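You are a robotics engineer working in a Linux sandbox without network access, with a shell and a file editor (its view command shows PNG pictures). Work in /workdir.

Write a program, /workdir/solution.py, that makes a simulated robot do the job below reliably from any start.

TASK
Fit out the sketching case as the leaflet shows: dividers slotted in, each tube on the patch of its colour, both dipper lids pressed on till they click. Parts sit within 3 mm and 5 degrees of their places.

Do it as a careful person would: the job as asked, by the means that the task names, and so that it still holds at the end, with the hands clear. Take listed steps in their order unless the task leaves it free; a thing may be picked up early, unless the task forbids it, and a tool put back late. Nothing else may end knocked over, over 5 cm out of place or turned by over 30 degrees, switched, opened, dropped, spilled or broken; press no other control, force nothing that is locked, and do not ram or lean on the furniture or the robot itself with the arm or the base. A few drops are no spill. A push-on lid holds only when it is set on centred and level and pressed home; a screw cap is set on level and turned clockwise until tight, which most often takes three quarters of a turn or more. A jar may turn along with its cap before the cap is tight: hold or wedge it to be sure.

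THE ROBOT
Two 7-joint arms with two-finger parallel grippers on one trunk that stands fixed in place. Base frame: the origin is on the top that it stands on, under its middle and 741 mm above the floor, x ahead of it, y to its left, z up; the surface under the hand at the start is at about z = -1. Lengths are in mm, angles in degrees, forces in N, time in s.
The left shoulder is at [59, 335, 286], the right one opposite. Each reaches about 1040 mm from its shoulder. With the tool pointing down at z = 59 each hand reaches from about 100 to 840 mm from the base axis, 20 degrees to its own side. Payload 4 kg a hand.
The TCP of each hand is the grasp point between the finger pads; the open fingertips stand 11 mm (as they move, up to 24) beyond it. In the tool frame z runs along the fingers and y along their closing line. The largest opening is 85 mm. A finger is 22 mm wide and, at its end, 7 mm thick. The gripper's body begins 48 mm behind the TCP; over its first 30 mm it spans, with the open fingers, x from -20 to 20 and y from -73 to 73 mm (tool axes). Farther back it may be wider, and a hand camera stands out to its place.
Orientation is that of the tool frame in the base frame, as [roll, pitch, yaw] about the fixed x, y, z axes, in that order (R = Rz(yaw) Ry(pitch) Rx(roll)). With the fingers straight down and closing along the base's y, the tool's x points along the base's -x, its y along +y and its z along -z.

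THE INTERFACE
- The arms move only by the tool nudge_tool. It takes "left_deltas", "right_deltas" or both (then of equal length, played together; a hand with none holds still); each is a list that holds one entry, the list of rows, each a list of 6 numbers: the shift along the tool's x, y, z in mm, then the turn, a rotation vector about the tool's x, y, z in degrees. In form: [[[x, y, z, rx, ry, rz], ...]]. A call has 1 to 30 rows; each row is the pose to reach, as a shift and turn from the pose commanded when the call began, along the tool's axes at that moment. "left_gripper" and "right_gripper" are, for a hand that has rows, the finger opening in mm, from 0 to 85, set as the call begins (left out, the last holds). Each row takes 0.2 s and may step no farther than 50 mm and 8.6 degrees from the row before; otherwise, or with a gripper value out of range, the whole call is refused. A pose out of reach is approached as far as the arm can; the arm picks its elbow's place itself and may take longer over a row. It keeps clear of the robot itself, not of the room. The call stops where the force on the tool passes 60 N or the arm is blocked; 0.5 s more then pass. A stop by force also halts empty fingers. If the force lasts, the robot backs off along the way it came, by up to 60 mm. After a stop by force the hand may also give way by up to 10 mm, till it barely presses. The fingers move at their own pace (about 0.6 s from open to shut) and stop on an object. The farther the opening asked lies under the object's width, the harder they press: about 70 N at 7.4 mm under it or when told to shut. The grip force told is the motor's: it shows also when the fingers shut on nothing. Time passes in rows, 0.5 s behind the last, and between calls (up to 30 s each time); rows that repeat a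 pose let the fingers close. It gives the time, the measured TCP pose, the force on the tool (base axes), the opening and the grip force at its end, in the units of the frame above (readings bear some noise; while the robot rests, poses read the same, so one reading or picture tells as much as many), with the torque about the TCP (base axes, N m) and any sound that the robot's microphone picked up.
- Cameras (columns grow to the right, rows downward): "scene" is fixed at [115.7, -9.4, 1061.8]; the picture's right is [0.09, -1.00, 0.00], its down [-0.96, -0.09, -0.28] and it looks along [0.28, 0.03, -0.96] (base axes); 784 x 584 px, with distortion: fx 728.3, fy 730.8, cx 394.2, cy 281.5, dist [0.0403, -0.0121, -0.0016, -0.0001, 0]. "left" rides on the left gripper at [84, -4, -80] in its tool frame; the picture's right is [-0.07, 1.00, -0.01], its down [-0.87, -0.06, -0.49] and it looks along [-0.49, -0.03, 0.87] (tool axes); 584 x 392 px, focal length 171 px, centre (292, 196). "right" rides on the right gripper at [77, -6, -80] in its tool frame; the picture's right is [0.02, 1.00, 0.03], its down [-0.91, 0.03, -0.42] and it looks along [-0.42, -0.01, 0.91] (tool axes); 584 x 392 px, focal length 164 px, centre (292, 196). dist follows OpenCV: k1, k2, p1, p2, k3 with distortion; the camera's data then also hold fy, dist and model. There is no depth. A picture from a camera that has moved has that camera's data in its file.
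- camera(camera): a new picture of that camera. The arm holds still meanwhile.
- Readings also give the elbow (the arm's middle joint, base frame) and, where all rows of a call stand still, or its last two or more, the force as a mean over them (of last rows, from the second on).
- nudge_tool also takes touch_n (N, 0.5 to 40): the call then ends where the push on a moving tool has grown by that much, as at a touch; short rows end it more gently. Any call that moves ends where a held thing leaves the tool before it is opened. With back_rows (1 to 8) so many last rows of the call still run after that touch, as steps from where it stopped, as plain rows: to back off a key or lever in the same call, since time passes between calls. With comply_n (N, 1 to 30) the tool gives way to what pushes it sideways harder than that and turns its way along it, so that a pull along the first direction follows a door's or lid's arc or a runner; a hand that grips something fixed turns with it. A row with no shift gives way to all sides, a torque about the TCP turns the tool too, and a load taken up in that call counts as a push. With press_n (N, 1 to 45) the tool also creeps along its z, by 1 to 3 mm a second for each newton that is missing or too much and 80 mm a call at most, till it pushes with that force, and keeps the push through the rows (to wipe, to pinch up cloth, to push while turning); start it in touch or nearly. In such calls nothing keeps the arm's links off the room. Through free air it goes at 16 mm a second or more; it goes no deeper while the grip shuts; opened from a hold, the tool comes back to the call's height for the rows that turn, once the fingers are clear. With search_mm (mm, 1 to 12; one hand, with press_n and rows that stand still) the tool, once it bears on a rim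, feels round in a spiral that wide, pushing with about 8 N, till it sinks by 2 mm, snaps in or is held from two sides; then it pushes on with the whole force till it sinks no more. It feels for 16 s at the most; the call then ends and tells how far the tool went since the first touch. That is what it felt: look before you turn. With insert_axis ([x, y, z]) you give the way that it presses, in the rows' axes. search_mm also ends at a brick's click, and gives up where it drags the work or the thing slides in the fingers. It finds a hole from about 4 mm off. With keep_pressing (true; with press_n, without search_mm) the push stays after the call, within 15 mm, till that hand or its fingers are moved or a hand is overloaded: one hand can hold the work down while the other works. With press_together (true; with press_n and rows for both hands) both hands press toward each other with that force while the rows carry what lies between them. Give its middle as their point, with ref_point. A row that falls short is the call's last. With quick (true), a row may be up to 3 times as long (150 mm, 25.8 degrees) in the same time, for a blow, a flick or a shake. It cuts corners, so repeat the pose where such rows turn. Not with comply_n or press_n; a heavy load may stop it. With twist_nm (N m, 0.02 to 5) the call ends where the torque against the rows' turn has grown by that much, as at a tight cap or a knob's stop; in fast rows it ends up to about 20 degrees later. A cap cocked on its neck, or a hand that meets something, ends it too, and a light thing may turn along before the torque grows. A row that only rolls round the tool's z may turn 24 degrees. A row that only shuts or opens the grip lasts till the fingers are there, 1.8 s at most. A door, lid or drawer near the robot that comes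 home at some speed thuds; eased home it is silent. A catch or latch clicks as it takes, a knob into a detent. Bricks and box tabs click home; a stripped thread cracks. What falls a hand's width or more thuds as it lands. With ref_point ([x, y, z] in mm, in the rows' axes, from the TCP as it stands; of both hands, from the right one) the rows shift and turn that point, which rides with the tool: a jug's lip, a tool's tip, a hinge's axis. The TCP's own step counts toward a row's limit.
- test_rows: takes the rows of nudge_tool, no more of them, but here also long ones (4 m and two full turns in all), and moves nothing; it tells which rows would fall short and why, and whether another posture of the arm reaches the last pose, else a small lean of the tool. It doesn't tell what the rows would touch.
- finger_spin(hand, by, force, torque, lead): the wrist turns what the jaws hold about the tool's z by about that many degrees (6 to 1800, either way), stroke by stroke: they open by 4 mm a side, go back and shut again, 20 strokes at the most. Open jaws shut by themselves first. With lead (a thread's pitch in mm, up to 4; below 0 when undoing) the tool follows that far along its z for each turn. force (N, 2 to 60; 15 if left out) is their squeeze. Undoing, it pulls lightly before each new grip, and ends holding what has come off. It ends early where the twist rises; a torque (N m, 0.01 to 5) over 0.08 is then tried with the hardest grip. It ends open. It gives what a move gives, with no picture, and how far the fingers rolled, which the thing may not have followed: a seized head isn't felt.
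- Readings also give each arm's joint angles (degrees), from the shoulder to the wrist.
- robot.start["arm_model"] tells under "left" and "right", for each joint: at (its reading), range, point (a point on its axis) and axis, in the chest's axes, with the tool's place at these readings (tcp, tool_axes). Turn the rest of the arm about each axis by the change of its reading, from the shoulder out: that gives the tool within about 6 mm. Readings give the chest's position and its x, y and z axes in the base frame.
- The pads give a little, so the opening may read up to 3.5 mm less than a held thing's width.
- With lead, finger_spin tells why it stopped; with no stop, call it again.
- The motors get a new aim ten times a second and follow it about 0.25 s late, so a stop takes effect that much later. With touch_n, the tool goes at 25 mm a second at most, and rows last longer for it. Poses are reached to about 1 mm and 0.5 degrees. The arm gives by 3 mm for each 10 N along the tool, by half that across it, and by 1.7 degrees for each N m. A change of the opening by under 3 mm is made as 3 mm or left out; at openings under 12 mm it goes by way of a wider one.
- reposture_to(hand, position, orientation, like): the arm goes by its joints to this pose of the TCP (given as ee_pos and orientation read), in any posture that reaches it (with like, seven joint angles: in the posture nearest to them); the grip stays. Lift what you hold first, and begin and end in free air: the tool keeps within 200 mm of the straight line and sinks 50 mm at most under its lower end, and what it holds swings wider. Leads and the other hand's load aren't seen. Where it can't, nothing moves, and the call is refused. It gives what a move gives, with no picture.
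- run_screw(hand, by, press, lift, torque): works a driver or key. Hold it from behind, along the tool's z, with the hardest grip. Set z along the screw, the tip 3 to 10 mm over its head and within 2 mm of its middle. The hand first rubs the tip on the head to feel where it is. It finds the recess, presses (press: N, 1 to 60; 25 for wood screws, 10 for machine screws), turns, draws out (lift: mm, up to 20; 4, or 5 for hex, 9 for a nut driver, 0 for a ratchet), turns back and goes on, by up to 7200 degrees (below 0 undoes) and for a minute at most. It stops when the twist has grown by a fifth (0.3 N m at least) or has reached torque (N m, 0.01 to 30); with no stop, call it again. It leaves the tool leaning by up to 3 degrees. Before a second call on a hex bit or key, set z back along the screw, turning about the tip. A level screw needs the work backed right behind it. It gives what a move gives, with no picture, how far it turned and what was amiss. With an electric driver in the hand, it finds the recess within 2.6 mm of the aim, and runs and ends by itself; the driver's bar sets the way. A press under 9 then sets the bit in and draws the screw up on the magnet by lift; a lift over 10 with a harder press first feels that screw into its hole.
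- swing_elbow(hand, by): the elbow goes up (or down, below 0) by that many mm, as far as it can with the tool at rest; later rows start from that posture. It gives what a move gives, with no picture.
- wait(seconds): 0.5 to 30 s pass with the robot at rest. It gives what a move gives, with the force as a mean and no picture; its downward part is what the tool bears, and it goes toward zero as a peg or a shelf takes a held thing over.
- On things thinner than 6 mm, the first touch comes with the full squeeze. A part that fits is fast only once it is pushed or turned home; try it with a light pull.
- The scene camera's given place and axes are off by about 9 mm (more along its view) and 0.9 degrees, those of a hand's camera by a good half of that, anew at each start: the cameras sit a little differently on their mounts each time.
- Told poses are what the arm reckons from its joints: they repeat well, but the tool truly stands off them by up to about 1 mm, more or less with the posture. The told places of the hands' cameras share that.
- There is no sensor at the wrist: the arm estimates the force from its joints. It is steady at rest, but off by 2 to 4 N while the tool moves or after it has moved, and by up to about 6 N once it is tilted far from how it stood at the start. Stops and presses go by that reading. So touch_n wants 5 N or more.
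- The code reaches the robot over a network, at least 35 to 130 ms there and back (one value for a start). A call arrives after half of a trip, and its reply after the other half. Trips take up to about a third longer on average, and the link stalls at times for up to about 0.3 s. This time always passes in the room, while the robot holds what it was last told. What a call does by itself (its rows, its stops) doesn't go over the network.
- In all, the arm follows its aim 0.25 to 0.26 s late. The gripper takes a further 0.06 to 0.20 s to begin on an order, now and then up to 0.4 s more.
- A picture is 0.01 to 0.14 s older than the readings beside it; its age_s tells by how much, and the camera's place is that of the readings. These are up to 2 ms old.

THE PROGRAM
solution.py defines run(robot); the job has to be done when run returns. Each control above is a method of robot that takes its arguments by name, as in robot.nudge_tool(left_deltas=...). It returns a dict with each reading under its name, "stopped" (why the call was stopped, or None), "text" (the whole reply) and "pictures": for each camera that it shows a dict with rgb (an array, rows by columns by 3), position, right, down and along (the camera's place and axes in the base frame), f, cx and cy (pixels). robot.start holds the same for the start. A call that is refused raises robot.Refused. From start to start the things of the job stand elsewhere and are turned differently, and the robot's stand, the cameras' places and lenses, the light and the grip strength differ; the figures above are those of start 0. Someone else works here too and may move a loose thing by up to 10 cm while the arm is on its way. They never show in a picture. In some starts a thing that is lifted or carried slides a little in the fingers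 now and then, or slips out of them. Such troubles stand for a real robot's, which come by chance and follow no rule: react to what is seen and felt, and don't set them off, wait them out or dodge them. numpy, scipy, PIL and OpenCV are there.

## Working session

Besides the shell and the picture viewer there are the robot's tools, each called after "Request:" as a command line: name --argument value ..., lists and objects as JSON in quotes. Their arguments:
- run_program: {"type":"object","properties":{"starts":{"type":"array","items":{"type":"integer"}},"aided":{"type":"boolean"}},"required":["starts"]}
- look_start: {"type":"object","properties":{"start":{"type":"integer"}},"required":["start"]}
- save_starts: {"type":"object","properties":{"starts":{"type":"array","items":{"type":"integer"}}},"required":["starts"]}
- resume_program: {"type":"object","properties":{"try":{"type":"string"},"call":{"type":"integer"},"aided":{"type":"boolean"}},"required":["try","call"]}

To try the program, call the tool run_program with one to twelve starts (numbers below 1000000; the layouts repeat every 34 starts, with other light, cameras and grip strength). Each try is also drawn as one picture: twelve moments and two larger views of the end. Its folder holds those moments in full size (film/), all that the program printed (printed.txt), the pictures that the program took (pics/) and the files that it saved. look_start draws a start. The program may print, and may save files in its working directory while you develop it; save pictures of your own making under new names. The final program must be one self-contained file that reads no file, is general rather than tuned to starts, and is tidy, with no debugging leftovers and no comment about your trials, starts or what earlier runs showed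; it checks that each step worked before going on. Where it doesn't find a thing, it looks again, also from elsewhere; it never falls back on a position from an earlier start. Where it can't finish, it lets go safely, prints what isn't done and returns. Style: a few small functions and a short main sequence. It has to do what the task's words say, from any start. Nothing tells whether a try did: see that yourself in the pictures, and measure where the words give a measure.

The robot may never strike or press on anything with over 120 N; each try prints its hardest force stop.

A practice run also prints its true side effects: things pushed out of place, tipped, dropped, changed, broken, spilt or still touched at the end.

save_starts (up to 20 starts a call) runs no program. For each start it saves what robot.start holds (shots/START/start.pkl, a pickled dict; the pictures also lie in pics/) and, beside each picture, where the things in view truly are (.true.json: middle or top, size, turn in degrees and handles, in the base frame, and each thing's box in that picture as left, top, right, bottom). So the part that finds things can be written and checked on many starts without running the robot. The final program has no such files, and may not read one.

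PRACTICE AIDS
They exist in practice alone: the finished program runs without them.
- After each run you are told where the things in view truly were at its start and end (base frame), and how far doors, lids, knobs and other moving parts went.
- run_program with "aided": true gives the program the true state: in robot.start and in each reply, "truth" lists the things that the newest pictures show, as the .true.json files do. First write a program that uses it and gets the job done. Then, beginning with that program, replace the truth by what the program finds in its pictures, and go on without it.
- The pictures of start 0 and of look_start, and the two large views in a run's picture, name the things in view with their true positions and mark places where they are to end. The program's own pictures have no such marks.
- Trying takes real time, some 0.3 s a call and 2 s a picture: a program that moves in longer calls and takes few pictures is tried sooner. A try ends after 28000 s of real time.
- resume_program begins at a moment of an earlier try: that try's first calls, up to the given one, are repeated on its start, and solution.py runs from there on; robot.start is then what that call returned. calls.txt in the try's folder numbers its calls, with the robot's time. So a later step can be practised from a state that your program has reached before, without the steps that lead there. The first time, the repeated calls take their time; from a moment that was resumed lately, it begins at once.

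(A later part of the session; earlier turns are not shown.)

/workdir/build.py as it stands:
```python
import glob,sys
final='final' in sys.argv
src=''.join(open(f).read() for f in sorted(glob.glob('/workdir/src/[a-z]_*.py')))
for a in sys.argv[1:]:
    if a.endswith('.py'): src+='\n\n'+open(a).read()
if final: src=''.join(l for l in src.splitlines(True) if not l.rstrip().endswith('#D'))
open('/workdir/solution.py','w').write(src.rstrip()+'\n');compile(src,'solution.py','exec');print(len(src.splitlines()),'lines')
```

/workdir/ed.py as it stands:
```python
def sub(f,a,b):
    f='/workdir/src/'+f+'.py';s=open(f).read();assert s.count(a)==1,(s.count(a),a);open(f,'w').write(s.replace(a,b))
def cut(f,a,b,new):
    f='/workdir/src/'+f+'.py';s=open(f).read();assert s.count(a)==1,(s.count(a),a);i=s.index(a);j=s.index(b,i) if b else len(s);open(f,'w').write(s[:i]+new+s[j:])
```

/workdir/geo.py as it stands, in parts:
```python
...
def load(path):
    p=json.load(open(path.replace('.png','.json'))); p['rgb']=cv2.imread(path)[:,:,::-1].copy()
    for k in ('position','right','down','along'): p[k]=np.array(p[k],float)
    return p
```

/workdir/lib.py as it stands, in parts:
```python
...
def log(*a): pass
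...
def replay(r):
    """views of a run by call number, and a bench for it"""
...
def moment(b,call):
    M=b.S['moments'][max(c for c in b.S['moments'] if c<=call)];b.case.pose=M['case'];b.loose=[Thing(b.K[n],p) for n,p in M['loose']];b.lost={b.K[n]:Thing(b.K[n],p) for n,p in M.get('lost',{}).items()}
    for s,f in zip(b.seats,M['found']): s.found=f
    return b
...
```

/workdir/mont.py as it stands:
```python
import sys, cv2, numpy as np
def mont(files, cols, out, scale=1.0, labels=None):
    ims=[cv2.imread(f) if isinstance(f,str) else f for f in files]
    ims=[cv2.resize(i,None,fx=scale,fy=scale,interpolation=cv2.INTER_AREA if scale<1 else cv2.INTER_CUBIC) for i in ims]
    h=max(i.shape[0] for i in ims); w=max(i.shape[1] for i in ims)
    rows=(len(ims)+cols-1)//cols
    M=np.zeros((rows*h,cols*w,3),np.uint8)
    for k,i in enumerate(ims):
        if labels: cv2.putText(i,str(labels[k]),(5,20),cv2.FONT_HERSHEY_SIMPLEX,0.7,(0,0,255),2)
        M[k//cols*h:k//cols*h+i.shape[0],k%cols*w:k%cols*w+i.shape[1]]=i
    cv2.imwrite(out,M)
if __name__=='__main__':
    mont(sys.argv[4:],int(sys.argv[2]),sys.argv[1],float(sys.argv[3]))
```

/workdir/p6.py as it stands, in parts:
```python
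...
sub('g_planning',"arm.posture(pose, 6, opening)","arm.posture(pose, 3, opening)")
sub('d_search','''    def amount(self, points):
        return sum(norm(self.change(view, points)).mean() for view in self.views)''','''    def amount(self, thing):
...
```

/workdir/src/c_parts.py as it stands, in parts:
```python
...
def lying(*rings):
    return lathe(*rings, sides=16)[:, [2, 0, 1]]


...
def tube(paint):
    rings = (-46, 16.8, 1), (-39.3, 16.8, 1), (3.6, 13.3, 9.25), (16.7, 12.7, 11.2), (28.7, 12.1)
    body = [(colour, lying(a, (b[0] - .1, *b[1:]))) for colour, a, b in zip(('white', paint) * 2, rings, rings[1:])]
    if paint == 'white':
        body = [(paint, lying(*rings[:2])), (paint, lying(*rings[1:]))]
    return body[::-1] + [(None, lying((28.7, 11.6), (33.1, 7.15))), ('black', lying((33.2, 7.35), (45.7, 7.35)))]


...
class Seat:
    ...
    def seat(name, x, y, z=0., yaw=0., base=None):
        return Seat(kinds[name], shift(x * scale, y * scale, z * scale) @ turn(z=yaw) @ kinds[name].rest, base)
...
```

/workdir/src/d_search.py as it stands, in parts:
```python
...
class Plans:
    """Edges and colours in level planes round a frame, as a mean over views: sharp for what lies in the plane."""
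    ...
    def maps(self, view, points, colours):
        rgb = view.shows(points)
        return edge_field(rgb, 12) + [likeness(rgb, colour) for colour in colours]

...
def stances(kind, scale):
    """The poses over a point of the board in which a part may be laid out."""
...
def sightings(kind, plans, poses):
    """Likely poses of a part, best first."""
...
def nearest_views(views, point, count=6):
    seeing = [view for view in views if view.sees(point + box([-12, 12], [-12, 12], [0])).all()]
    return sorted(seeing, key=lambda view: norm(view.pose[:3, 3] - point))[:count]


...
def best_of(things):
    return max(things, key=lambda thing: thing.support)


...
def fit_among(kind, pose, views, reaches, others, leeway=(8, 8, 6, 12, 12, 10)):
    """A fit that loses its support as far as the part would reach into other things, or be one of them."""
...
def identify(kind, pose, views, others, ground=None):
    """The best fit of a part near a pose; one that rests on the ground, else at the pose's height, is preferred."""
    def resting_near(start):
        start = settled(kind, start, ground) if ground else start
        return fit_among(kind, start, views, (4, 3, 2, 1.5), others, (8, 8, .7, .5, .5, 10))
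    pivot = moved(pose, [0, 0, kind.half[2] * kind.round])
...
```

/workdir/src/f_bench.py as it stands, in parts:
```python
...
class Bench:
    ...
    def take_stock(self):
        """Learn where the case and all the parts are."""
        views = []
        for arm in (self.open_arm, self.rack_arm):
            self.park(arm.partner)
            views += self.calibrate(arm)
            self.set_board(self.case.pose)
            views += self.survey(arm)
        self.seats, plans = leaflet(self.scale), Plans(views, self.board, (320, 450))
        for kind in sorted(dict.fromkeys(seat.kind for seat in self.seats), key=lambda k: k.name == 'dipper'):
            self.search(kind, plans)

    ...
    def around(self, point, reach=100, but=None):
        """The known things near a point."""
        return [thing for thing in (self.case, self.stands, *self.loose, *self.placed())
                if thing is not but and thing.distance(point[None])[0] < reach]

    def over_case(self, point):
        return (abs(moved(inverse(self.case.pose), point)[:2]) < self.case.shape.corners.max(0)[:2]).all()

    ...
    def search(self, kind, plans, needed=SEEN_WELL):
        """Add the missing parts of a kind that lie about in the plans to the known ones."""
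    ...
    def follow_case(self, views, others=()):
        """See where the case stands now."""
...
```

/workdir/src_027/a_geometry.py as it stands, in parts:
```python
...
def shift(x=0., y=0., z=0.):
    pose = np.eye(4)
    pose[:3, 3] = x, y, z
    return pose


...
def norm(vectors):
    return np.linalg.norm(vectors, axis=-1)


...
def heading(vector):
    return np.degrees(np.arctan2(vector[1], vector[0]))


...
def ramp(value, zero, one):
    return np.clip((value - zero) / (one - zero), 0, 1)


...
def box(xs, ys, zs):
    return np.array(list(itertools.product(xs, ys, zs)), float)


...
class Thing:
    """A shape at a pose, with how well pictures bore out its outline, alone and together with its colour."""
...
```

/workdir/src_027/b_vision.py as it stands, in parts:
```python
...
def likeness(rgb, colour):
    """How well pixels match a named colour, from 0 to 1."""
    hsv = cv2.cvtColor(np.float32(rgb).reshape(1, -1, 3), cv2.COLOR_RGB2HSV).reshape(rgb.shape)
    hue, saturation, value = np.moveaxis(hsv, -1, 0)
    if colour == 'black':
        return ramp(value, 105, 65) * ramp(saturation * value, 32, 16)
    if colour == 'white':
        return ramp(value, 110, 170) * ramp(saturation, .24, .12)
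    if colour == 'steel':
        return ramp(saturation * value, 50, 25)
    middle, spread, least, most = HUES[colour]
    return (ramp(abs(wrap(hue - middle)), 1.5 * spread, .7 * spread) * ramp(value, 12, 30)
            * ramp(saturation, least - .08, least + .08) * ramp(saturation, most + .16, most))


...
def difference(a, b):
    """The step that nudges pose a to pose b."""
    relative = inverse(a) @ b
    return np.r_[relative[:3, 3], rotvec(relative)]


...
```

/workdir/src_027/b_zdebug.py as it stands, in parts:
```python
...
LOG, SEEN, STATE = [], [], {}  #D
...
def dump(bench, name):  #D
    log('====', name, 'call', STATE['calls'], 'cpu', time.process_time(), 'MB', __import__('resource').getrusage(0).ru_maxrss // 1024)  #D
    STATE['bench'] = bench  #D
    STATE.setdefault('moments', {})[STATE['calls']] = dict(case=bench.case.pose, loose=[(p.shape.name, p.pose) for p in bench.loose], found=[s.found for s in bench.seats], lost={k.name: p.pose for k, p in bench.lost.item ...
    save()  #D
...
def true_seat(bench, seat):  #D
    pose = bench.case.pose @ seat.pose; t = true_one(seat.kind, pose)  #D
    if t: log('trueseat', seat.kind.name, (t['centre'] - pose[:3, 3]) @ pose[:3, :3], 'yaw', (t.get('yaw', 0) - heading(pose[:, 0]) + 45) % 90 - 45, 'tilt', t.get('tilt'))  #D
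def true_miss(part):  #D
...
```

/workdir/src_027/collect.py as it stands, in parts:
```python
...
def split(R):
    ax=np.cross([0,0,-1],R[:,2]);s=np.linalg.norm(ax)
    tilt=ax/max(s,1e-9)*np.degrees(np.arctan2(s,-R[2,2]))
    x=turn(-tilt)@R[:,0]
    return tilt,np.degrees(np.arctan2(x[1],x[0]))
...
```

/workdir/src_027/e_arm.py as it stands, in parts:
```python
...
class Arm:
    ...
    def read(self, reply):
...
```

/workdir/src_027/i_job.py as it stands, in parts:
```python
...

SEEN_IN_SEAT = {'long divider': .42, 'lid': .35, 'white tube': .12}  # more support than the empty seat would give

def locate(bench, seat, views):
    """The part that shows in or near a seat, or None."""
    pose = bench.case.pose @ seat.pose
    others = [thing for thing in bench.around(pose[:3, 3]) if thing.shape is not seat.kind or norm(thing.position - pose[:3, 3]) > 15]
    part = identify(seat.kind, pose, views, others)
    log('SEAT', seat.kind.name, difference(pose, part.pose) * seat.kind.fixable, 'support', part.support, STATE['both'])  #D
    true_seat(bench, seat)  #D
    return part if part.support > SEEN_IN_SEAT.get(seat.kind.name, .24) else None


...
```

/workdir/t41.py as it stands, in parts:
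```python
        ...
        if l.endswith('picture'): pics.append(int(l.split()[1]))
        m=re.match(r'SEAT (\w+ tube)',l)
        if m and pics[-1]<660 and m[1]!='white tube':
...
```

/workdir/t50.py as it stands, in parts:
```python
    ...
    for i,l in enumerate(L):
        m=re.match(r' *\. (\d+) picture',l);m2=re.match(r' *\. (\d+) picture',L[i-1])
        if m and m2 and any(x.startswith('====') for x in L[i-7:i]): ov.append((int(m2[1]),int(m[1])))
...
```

View /workdir/v/s.png

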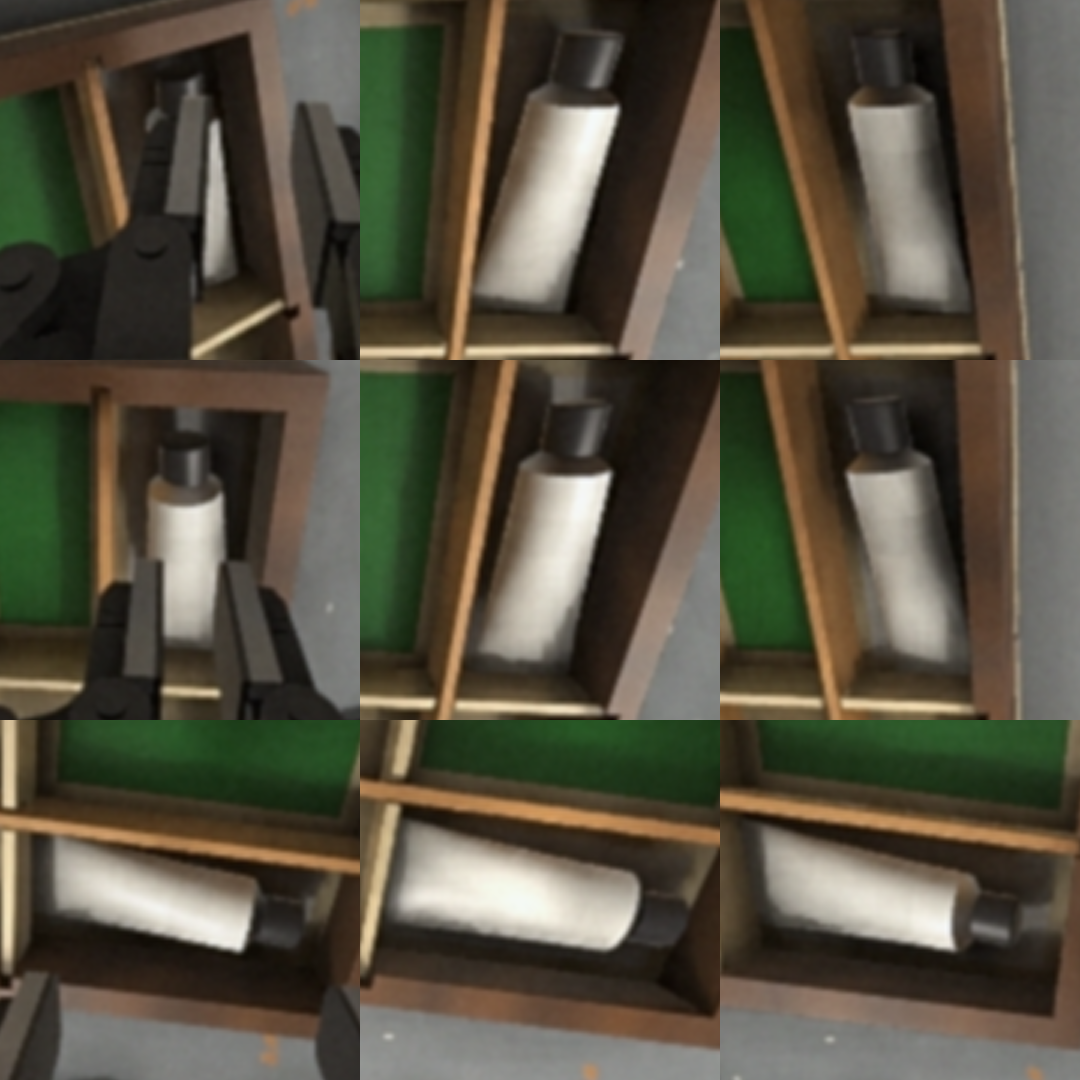

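```bash
cd /workdir && cat > t52.py <<'E'
from lib import *
import re
J=[]
for f in sorted(glob.glob('runs/02[2357]_*/log.txt')):
    r=f.split('/')[1];L=open(f).read().split('\n');b=None;pics=[];cnt={}
    for i,l in enumerate(L):
        m=re.match(r' *\. (\d+) picture',l)
        if m: pics.append(int(m[1]))
        if l.startswith('==== review'): break
        m=re.match(r'SEAT (\w+ tube)',l)
        if m and L[i+1].startswith('trueseat'):
            t=re.match(r'trueseat \w+ tube \[(.*?)\] yaw (\S+) tilt (\S+)',L[i+1]);tr=np.r_[np.array(t[1].split(),float),float(t[2])]
            cnt[m[1]]=cnt.get(m[1],0)+1
            if norm(tr[:3])>12 or tr[2]<0 or cnt[m[1]]>(8 if m[1]=='white tube' else 1): continue
            b=b or replay(r);moment(b,pics[-1]);ns=[n for n in pics[-3:] if n>pics[-1]-8];V=[b.V[n] for n in ns];seat=next(s for s in b.seats if s.kind.name==m[1])
            b.follow_case(V,[Thing(seat.kind,b.case.pose@seat.pose)])
            J.append((r,ns,m[1],b.case.pose,tr))
pickle.dump(J,open('tubeseat.pkl','wb'));print(len(J))
E
cat > t53.py <<'E'
from lib import *
import lib
lib.log=lambda *a:None;lib.true_seat=lambda *a:None
if len(sys.argv)>2: exec(sys.argv[2],lib.__dict__)
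J=pickle.load(open('tubeseat.pkl','rb'));last=None;R={}
for r,ns,name,case,tr in J:
    if sys.argv[1] not in name: continue
    if r!=last: b=replay(r);last=r
    moment(b,ns[-1]);b.case.pose=case;seat=next(s for s in b.seats if s.kind.name==name);b.loose=[p for p in b.loose if p.shape is not seat.kind];seat.found=None
    pose=case@seat.pose;part=identify(seat.kind,pose,[b.V[n] for n in ns],b.around(pose[:3,3]));d=difference(pose,part.pose)
    R.setdefault(name,[]).append([d[0]-tr[0],d[1]-tr[1],d[5]-tr[3],part.support])
for k,v in R.items():
    v=np.array(v);e=abs(v-np.median(v,0))[:,:3];print(k,len(v),'bias',np.median(v,0),'p68',np.percentile(e,68,0),'p95',np.percentile(e,95,0),'max',e.max(0),'minsup',np.sort(v[:,3])[:3])
E
time python3 t52.py && time python3 t53.py tube
```

```text
165
white tube 68 bias [-0.94  0.09 -0.52  0.26] p68 [0.48 0.66 1.79] p95 [5.13 1.45 2.78] max [12.95  6.47  3.73] minsup [0.13 0.14 0.14]
green tube 25 bias [-1.36  0.24 -0.67  0.52] p68 [0.48 1.   1.55] p95 [0.74 1.55 2.13] max [1.05 1.74 2.28] minsup [0.4  0.41 0.41]
blue tube 25 bias [-1.21 -0.31  0.28  0.52] p68 [0.54 1.07 1.16] p95 [0.88 1.61 2.11] max [1.38 2.03 2.96] minsup [0.37 0.44 0.46]
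red tube 22 bias [-1.4   0.49 -0.94  0.55] p68 [0.4  0.74 1.35] p95 [0.98 1.18 2.66] max [1.17 1.28 2.73] minsup [0.43 0.44 0.47]
yellow tube 25 bias [-1.21  0.02 -0.06  0.5 ] p68 [0.54 0.76 1.51] p95 [1.05 1.17 1.92] max [1.26 1.45 2.17] minsup [0.38 0.39 0.4 ]
real	1m9.611s
user	1m7.764s
sys	0m0.659s

real	1m59.793s
user	1m59.056s
sys	0m0.672s
```

```bash
cd /workdir && cat >> t53.py <<'E'
if os.environ.get('SC'):
    for k,v in R.items():
        T=[j[4] for j in J if j[2]==k];print(k,*['%.0f:%.1f'%(t[3],t[3]+e[2]) for t,e in sorted(zip(T,v),key=lambda p:p[0][3])])
E
(SC=1 python3 t53.py 'e tube' "
SOLIDS['white tube'][2]=('steel',SOLIDS['white tube'][2][1]);SOLIDS['blue tube'][4]=('steel',SOLIDS['blue tube'][4][1])" > /tmp/a.txt &
python3 t53.py 'e tube' "
SOLIDS['white tube'][2]=('black',SOLIDS['white tube'][2][1]);SOLIDS['blue tube'][4]=('black',SOLIDS['blue tube'][4][1])" > /tmp/b.txt; wait); cat /tmp/a.txt /tmp/b.txt
```

```text
white tube 68 bias [-1.01  0.12 -0.59  0.26] p68 [0.47 0.7  1.92] p95 [1.15 1.4  3.12] max [5.53 2.43 4.33] minsup [0.13 0.14 0.15]
blue tube 25 bias [-1.1  -0.25  0.28  0.51] p68 [0.54 1.06 1.2 ] p95 [0.88 1.65 2.11] max [1.48 1.96 2.95] minsup [0.37 0.42 0.44]
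white tube -8:-6.3 -4:-5.0 -4:-3.9 -4:-5.4 -3:-1.0 -3:-2.2 -3:-3.1 -2:0.2 -2:-0.2 -2:-4.9 -2:-5.2 -2:2.1 -2:-3.3 -1:-3.7 -1:0.6 -1:0.3 -1:-2.4 -1:-0.5 -1:-1.5 -0:-1.7 -0:-2.4 -0:-0.9 -0:1.5 -0:-1.3 0:-1.2 0:0.2 0:2.5 0:-0.5 0:1.5 0:-2.7 0:-1.3 0:-0.8 0:-0.4 0:0.6 1:-1.2 1:-2.4 1:1.5 1:-0.4 1:0.3 1:-2.7 1:0.5 1:-1.1 2:0.5 2:-1.0 2:1.9 2:1.8 2:0.2 2:2.8 2:1.8 2:1.3 2:4.4 2:1.3 3:4.7 3:5.1 3:2.4 3:1.9 3:4.9 3:1.5 3:4.0 3:4.8 3:1.3 3:1.6 3:3.3 4:5.1 4:4.7 5:4.4 5:5.6 7:8.6
blue tube -5:-3.9 -3:-3.5 -3:-3.9 -3:-2.2 -2:-1.3 -2:-5.0 -2:-0.9 -2:-2.5 -1:-2.4 -1:-0.2 -1:0.0 -0:-1.7 -0:0.9 -0:0.6 -0:0.4 0:1.2 0:1.2 0:1.2 1:-1.0 1:1.2 1:0.4 2:0.6 2:2.8 2:0.4 3:2.3
white tube 68 bias [-0.92  0.09 -0.55  0.24] p68 [0.48 0.66 1.99] p95 [3.44 1.44 3.  ] max [12.94  2.52  3.78] minsup [0.13 0.13 0.14]
blue tube 25 bias [-1.1  -0.3   0.26  0.49] p68 [0.54 1.06 1.19] p95 [0.88 1.62 2.06] max [1.48 2.   2.93] minsup [0.36 0.42 0.44]
```

```bash
cd /workdir && cat > t54.py <<'E'
import glob,re,sys,numpy as np
for f in sorted(glob.glob(f'runs/{sys.argv[1]}/log.txt')):
    s=open(f).read()
    if '==== end' not in s: continue
    D={}
    for m in re.finditer(r'trueseat (\w+) tube \[(.*?)\] yaw (\S+)',s): D[m[1]]=np.r_[np.array(m[2].split(),float)[:2]-[1,0],float(m[3])]
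    print(f[5:-8].replace('_start','/'),' | '.join('%.1f %.1f %.0f'%tuple(v)+'!'*int(np.hypot(*v[:2])>2.7 or abs(v[2])>4) for v in D.values()))
E
python3 t54.py '02[2357]_*'; python3 - <<'E'
import json,glob
f=sorted(glob.glob('/workdir/shots/3/pics/*scene.true.json'))[0]
J=json.load(open(f))
for t in (J if isinstance(J,list) else J.get('things',J)):
    if 'tube' in t['name'] or 'case' in t['name']: print(str(t)[:330])
E
```

```text
022/1 -0.1 0.8 -0 | 0.3 -1.9 -1 | -0.6 2.5 -0 | -0.2 -0.2 -1 | -0.7 -0.9 3
022/10 -0.6 -0.4 1 | -0.2 1.1 1 | -1.0 -1.4 2 | -1.6 0.2 -1 | -1.3 -0.3 1
022/12 -0.1 0.2 1 | -0.9 -0.8 4! | -0.6 0.0 0 | -0.3 0.9 2 | -1.1 0.9 1
022/14 -1.2 -0.6 0 | 0.0 -0.8 0 | 1.1 1.0 -2 | 0.6 -1.4 0 | -0.3 0.1 -0
022/15 0.9 -0.2 2 | -0.7 0.3 1 | -0.4 1.7 -2 | -0.1 0.1 -2 | 0.2 -0.4 3
022/2 0.4 -2.1 2 | 0.9 -1.1 1 | 0.3 -2.0 2 | 1.5 -1.8 3 | -0.4 0.2 1
022/20 -2.1 0.9 -1 | -0.3 1.3 1 | -0.6 0.1 -1 | 0.1 -2.1 2 | 0.8 -2.3 3
022/21 0.0 0.1 2 | -0.4 0.5 -1 | -1.6 -1.4 1 | -0.1 1.9 -0 | 0.6 0.1 -0
022/23 -1.1 -0.9 0 | 0.2 -0.3 -1 | -0.5 -0.6 3 | -0.9 -0.1 4!
022/32 -0.4 1.1 0 | 0.2 0.2 -2 | -1.1 -0.8 0 | -0.5 -0.8 1 | 0.2 -0.8 3
022/5 -1.2 -0.9 0 | -0.6 0.3 -1 | 0.8 -0.7 1 | 0.4 0.6 2 | -1.1 -0.1 2
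023/11 -0.6 0.3 3 | -0.7 0.7 1 | -1.8 0.2 -1 | -1.9 0.6 2 | -1.9 1.0 -1
023/4 -0.8 0.9 0 | -0.4 0.3 1 | -1.9 -0.1 3 | -1.4 1.3 0 | -1.0 0.7 1
023/6 -1.1 -1.2 -2 | -1.5 -1.0 2 | 0.1 -1.6 -0 | -0.2 -2.4 2 | 0.1 -0.1 2
023/7 -0.0 0.6 -2 | -0.3 -2.4 1 | -0.2 0.8 -2 | -0.5 -2.2 2 | -0.2 -0.0 -3
023/9 -2.9 -0.3 2! | -1.4 -0.7 3 | -2.1 -0.5 -3 | -1.8 -0.4 4! | -0.5 -1.3 4!
025/0 
025/19 0.5 0.9 3 | -0.2 -0.1 1 | -0.8 0.9 -0 | 0.6 0.8 1 | -0.2 -1.2 -0
025/24 0.2 -1.8 -2 | 0.6 -0.5 2 | 0.1 -1.2 2 | 0.6 -0.9 -1 | 0.9 0.4 -0
025/33 -0.3 -0.3 1 | -0.1 0.4 0 | -1.0 0.2 0 | -1.2 -2.0 -1 | -0.8 0.7 -1
025/7 0.1 0.2 -2 | -0.6 -0.7 0 | 0.6 -1.4 0 | -0.2 -1.3 0 | 0.9 0.9 0
027/0 0.5 -1.0 0 | -0.1 -2.3 -1 | -0.0 0.5 -1 | -0.7 0.2 2 | -0.4 0.0 0
027/13 0.4 0.8 -1 | 0.2 -0.1 -0 | -1.0 1.1 -2 | -0.3 -0.8 2 | 1.6 1.1 -2
027/24 0.3 0.4 -0 | 0.4 -1.4 1 | 2.5 0.9 -0 | 1.7 -0.9 2 | -0.1 -1.7 1
027/28 -0.3 -1.0 1 | -0.2 1.6 -1 | -0.9 1.1 -2 | -0.4 -1.3 -1 | -0.2 0.3 -1
027/9 -2.8 -1.2 4! | -0.7 0.8 -1 | -0.6 -0.2 -2 | -0.6 -0.2 -1 | 0.4 -2.2 1
{'name': 'yellow gouache tube', 'centre': [471.0, -255.0, 20.0], 'size': [36.0, 94.0, 26.0], 'yaw': 6.0, 'tilt': 7, 'foot_top_z': [4.0, 35.0], 'box': [447, 438, 517, 517]}
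{'name': 'red gouache tube', 'centre': [282.0, -254.0, 20.0], 'size': [36.0, 94.0, 26.0], 'yaw': -77.0, 'tilt': 7, 'foot_top_z': [4.0, 35.0], 'box': [219, 482, 328, 550]}
{'name': 'blue gouache tube', 'centre': [524.0, -250.0, 20.0], 'size': [36.0, 94.0, 26.0], 'yaw': 23.0, 'tilt': 7, 'foot_top_z': [4.0, 35.0], 'box': [485, 430, 576, 504]}
{'name': 'green gouache tube', 'centre': [629.0, -240.0, 20.0], 'size': [36.0, 94.0, 26.0], 'yaw': -6.0, 'tilt': 7, 'foot_top_z': [4.0, 35.0], 'box': [588, 405, 651, 475]}
{'name': 'white gouache tube', 'centre': [398.0, -264.0, 20.0], 'size': [36.0, 94.0, 26.0], 'yaw': 6.0, 'tilt': 7, 'foot_top_z': [4.0, 35.0], 'box': [378, 456, 444, 539]}
```

```bash
cd /workdir && cat > p7.py <<'E'
from ed import *
sub('c_parts',"[(None, lying((28.7, 11.6), (33.1, 7.15)))","[('steel', lying((28.7, 11.6), (33.1, 7.15)))")
E
python3 p7.py; cat > /tmp/va.py <<'E'
def identify(kind,pose,views,others):
    f=lambda s: fit_among(kind,s,views,(4,3,2,1.5),others,(8,8,.7,5,.5,10))
    return f(best_of(f(shift(*s)@pose) for s in [(0,0,0),*box([-3.5,3.5],[-3.5,3.5],[0])]).pose)
E
cat > /tmp/vb.py <<'E'
_l=likeness
def likeness(rgb,colour):
    if colour!='white': return _l(rgb,colour)
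    v=rgb.max(-1);s=1-rgb.min(-1)/(v+1e-3)
    return ramp(v,50,150)*ramp(s,.3,.15)
E
(python3 t53.py 'e tube' "$(cat /tmp/va.py)" > /tmp/a.txt &
python3 t53.py 'e tube' "$(cat /tmp/vb.py)" > /tmp/b.txt; wait); cat /tmp/a.txt /tmp/b.txt
```

```text
white tube 68 bias [-1.01  0.12 -0.59  0.26] p68 [0.47 0.7  1.92] p95 [1.15 1.4  3.12] max [5.53 2.43 4.33] minsup [0.13 0.14 0.15]
blue tube 25 bias [-1.1  -0.25  0.28  0.51] p68 [0.54 1.06 1.2 ] p95 [0.88 1.65 2.11] max [1.48 1.96 2.95] minsup [0.37 0.42 0.44]
white tube 68 bias [-1.02 -0.06  0.28  0.42] p68 [0.45 0.66 1.47] p95 [0.95 1.21 2.15] max [1.3  1.66 2.97] minsup [0.3  0.32 0.32]
blue tube 25 bias [-1.1  -0.34  0.3   0.56] p68 [0.53 1.08 1.22] p95 [0.86 1.6  2.02] max [1.46 2.11 2.88] minsup [0.4  0.48 0.49]
```

```bash
cd /workdir && sed -i 's/part=identify(/part=lib.identify(/' t53.py && cat > t55.py <<'E'
from lib import *
import lib,re
lib.log=lambda *a:None;lib.true_seat=lambda *a:None
if len(sys.argv)>1: exec(sys.argv[1],lib.__dict__)
done=set()
for f in sorted(glob.glob('runs/0[12][235789]_*/log.txt'))[::-1]:
    r=f.split('/')[1];s=open(f).read();st=r.split('start')[1]
    if st in done or '==== white tube' not in s: continue
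    done.add(st);b=replay(r);first=int(re.search(r'==== long divider call (\d+)',s)[1]);k=b.K['white tube']
    V=[b.V[n] for n in b.N if n<=first];plans=Plans(V,b.board,(320,450))
    t=next((t for e in b.S['seen'] for t in e['truth'] if 'white' in t['name'] and 'tube' in t['name']),None)
    if t is None: continue
    out=[]
    for i,pose in enumerate(itertools.islice((p for p in sightings(k,plans,stances(k,b.scale)) if not b.over_case(p[:3,3])),3)):
        sc=STATE['score'];p=identify(k,pose,nearest_views(V,pose[:3,3]) or V,[],b.ground);d=p.position-t['centre']
        out.append('%s%.2f/%.2f'%('*'*int(norm(d)<15),sc,p.support)+(' %s %.0f'%(d[:2].round(),(heading(p.pose[:,0])-t['yaw']+45)%90-45))*int(norm(d)<15))
    c=int(re.search(r'==== white tube call (\d+)',s)[1]);moment(b,c);seat=b.seats[6];pose=b.case.pose@seat.pose
    c0=[int(x) for x in re.findall(r'==== short divider call (\d+)',s)][1]
    e=identify(k,pose,[b.V[n] for n in b.N if c0-5<=n<=c0],[b.case]).support
    print(st,*out,'empty %.2f'%e,flush=True)
E
(python3 t55.py > /tmp/a.txt 2>&1 &
python3 t55.py "$(cat /tmp/vb.py)" > /tmp/b.txt 2>&1; wait); paste -d'|' /tmp/a.txt /tmp/b.txt | sed 's/0\././g'; python3 t53.py 'e tube' "$(cat /tmp/vb.py /tmp/va.py)"
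```

```text
9 *1.06/.51 [ 2. -1.] -1 .73/.16 .70/.18 empty .03|9 *.94/.52 [ 2. -1.] -1 .70/.22 .68/.27 empty .13
28 *1.01/.41 [-1. -1.] -3 .71/.22 .69/.22 empty .02|28 *.92/.43 [-1. -1.] -2 .67/.23 .66/.18 empty .08
24 *1.18/.63 [-.  1.] -1 .74/.25 .72/.19 empty .06|24 *1.05/.64 [-.  1.] -1 .71/.23 .67/.32 empty .16
13 *1.07/.69 [. .] -1 .77/.27 .74/.29 empty .03|13 *.94/.71 [. .] -1 .69/.34 .69/.28 empty .12
0 *.80/.61 [1. 1.] -1 .68/.29 .67/.27 empty .08|0 *.75/.65 [1. 1.] -1 .73/.20 .71/.33 empty .21
7 *.92/.67 [1. 2.] -2 .75/.21 .74/.32 empty .02|7 *.87/.71 [1. 2.] -2 .74/.23 .71/.30 empty .08
33 *1.00/.40 [ 1. -2.] -1 .80/.24 .79/.25 empty .04|33 *.95/.45 [ 1. -1.] -1 .78/.23 .77/.25 empty .11
19 *1.11/.66 [-. -.] -1 .74/.23 .71/.26 empty .03|19 *.99/.69 [-. -.] -1 .69/.25 .66/.13 empty .10
6 *.88/.52 [1. 1.] -1 .72/.17 .69/.20 empty .06|6 *.76/.54 [1. 1.] -1 .73/.25 .69/.09 empty .18
4 *1.03/.71 [1. .] -1 .79/.22 .71/.19 empty .10|4 *.95/.74 [1. .] -1 .71/.34 .67/.24 empty .17
11 *1.06/.65 [ 1. -.] -1 .71/.18 .67/.15 empty .03|11 *.94/.67 [ 1. -.] -1 .69/.25 .68/.19 empty .09
5 *.98/.58 [1. 1.] -1 .73/.28 .69/.24 empty .06|5 *.88/.60 [1. 1.] -1 .75/.34 .65/.24 empty .17
32 *1.01/.72 [-.  1.] -1 .71/.25 .70/.22 empty .06|32 *.93/.76 [-.  1.] -1 .71/.30 .70/.21 empty .14
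23 *1.00/.56 [-1.  1.] 1 .76/.33 .72/.22 empty .03|23 *.92/.59 [-1.  1.] 1 .80/.18 .74/.25 empty .11
21 *1.07/.59 [-. -.] 1 .79/.31 .73/.31 empty .03|21 *.97/.63 [-. -.] 1 .73/.31 .73/.35 empty .17
20 *.80/.63 [-. -.] -2 .73/.26 .71/.36 empty .05|20 *.72/.68 [-. -.] -2 .69/.27 .69/.22 empty .16
2 *.92/.46 [-1. -.] -2 .69/.28 .68/.14 empty .03|2 *.87/.57 [-1. -.] -2 .66/.29 .66/.28 empty .10
15 *.83/.55 [. .] -2 .68/.15 .67/.28 empty .04|15 *.76/.56 [. .] -2 .69/.20 .67/.11 empty .13
14 *.90/.62 [ 2. -.] 2 .72/.23 .71/.24 empty .06|14 *.91/.67 [ 2. -.] 2 .69/.24 .65/.26 empty .18
12 *1.10/.62 [-1.  1.] 1 .72/.19 .72/.35 empty .02|12 *.98/.65 [-1.  1.] 1 .76/.26 .70/.20 empty .07
10 *1.08/.59 [-1. -.] -2 .73/.21 .73/.13 empty .03|10 *.99/.60 [-1. -.] -2 .71/.23 .71/.22 empty .10
1 *1.04/.65 [ 1. -1.] -1 .71/.35 .70/.32 empty .11|1 *.93/.71 [ 1. -1.] -1 .69/.34 .68/.30 empty .22
3 *1.13/.45 [ 1. -2.] 0 .75/.20 .73/.15 empty .06|3 *1.04/.48 [ 1. -2.] -0 .71/.26 .67/.24 empty .14
26 *1.04/.53 [-1.  1.] -2 .74/.35 .69/.36 empty .09|26 *.98/.56 [-.  1.] -1 .66/.20 .63/.17 empty .20
8 *1.01/.63 [ 1. -.] 1 .71/.28 .70/.24 empty .13|8 *.91/.66 [ 1. -.] 1 .69/.29 .65/.21 empty .20
white tube 68 bias [-1.04 -0.01  0.34  0.44] p68 [0.46 0.56 1.43] p95 [1.01 1.08 2.06] max [1.25 1.56 2.59] minsup [0.3  0.32 0.32]
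blue tube 25 bias [-1.17 -0.14  0.34  0.57] p68 [0.54 0.85 1.24] p95 [0.82 1.66 2.29] max [1.41 1.87 2.44] minsup [0.42 0.49 0.51]
```

```bash
cd /workdir && cat > p8.py <<'E'
from ed import *
sub('b_vision',"return ramp(value, 110, 170) * ramp(saturation, .24, .12)","return ramp(value, 50, 155) * ramp(saturation, .3, .15)")
sub('d_search',"[likeness(rgb, colour) for colour in colours]","[likeness(rgb, colour) ** (4 if colour == 'white' else 1) for colour in colours]")
sub('d_search',"others, (8, 8, .7, .5, .5, 10))","others, (8, 8, .7, 5 if kind.family == 'tube' else .5, .5, 10))")
sub('i_job',", 'white tube': .12}","}")
sub('i_job',"SEEN_IN_SEAT.get(seat.kind.name, .24)","SEEN_IN_SEAT.get(seat.kind.name, .25)")
E
python3 p8.py; (python3 t55.py > /tmp/a.txt 2>&1 & python3 t53.py 'tube'; wait); sed 's/0\././g' /tmp/a.txt | sed -E 's/\[[^]]*\]//; s/empty//' | tr '\n' '|'; python3 build.py
```

```text
white tube 68 bias [-1.04 -0.01  0.28  0.43] p68 [0.47 0.57 1.36] p95 [1.02 1.07 2.05] max [1.25 1.55 2.54] minsup [0.29 0.3  0.31]
green tube 25 bias [-1.34  0.06 -0.8   0.57] p68 [0.46 0.8  1.64] p95 [0.76 1.59 2.26] max [1.04 1.61 2.29] minsup [0.44 0.44 0.45]
blue tube 25 bias [-1.17 -0.12  0.35  0.57] p68 [0.54 0.85 1.24] p95 [0.82 1.64 2.31] max [1.4  1.89 2.45] minsup [0.41 0.49 0.5 ]
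red tube 22 bias [-1.38  0.38 -1.08  0.57] p68 [0.42 0.64 1.36] p95 [1.02 0.99 2.65] max [1.14 1.07 2.73] minsup [0.44 0.47 0.5 ]
yellow tube 25 bias [-1.26  0.04 -0.31  0.53] p68 [0.48 0.73 1.51] p95 [1.   1.2  1.88] max [1.2  1.22 1.92] minsup [0.4  0.41 0.43]
9 *1.05/.59  -0 .73/.26 .70/.22  .13|28 *1.01/.44  -3 .71/.25 .69/.23  .08|24 *1.17/.70  -1 .72/.36 .72/.22  .17|13 *1.06/.79  -1 .77/.38 .73/.37  .11|0 *.80/.67  -0 .70/.32 .69/.32  .21|7 *.92/.82  -1 .75/.23 .73/.46  .06|33 *1.00/.51  -1 .84/.25 .83/.22  .12|19 *1.11/.75  -1 .73/.32 .71/.27  .10|6 *.87/.57  -1 .74/.24 .72/.23  .17|4 *1.03/.79  -1 .80/.35 .70/.27  .16|11 *1.05/.76  -0 .71/.18 .68/.16  .08|5 *.97/.65  -1 .76/.34 .69/.23  .17|32 *1.01/.80  -1 .71/.31 .70/.21  .14|23 *1.00/.65  1 .75/.43 .73/.25  .11|21 *1.07/.75  1 .79/.39 .73/.32  .16|20 *.79/.73  -1 .73/.38 .71/.27  .16|2 *.92/.59  -2 .70/.28 .68/.24  .10|15 *.82/.64  -1 .69/.19 .68/.16  .12|14 *.91/.67  2 .72/.24 .71/.35  .17|12 *1.09/.74  1 .72/.38 .72/.20  .08|10 *1.07/.69  -2 .73/.23 .73/.29  .10|1 *1.03/.79  -1 .71/.34 .70/.30  .21|3 *1.12/.56  -0 .74/.27 .73/.26  .13|26 *1.04/.71  -1 .73/.45 .68/.41  .20|8 *1.00/.74  1 .71/.28 .69/.37  .20|1933 lines
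```

```bash
cd /workdir && python3 - <<'E'
from ed import *
sub('f_bench',"key=lambda k: k.name == 'dipper'):","key=lambda k: k.name in ('white tube', 'dipper')):")
E
python3 build.py && python3 -c "import solution"
```

```text
1933 lines
```

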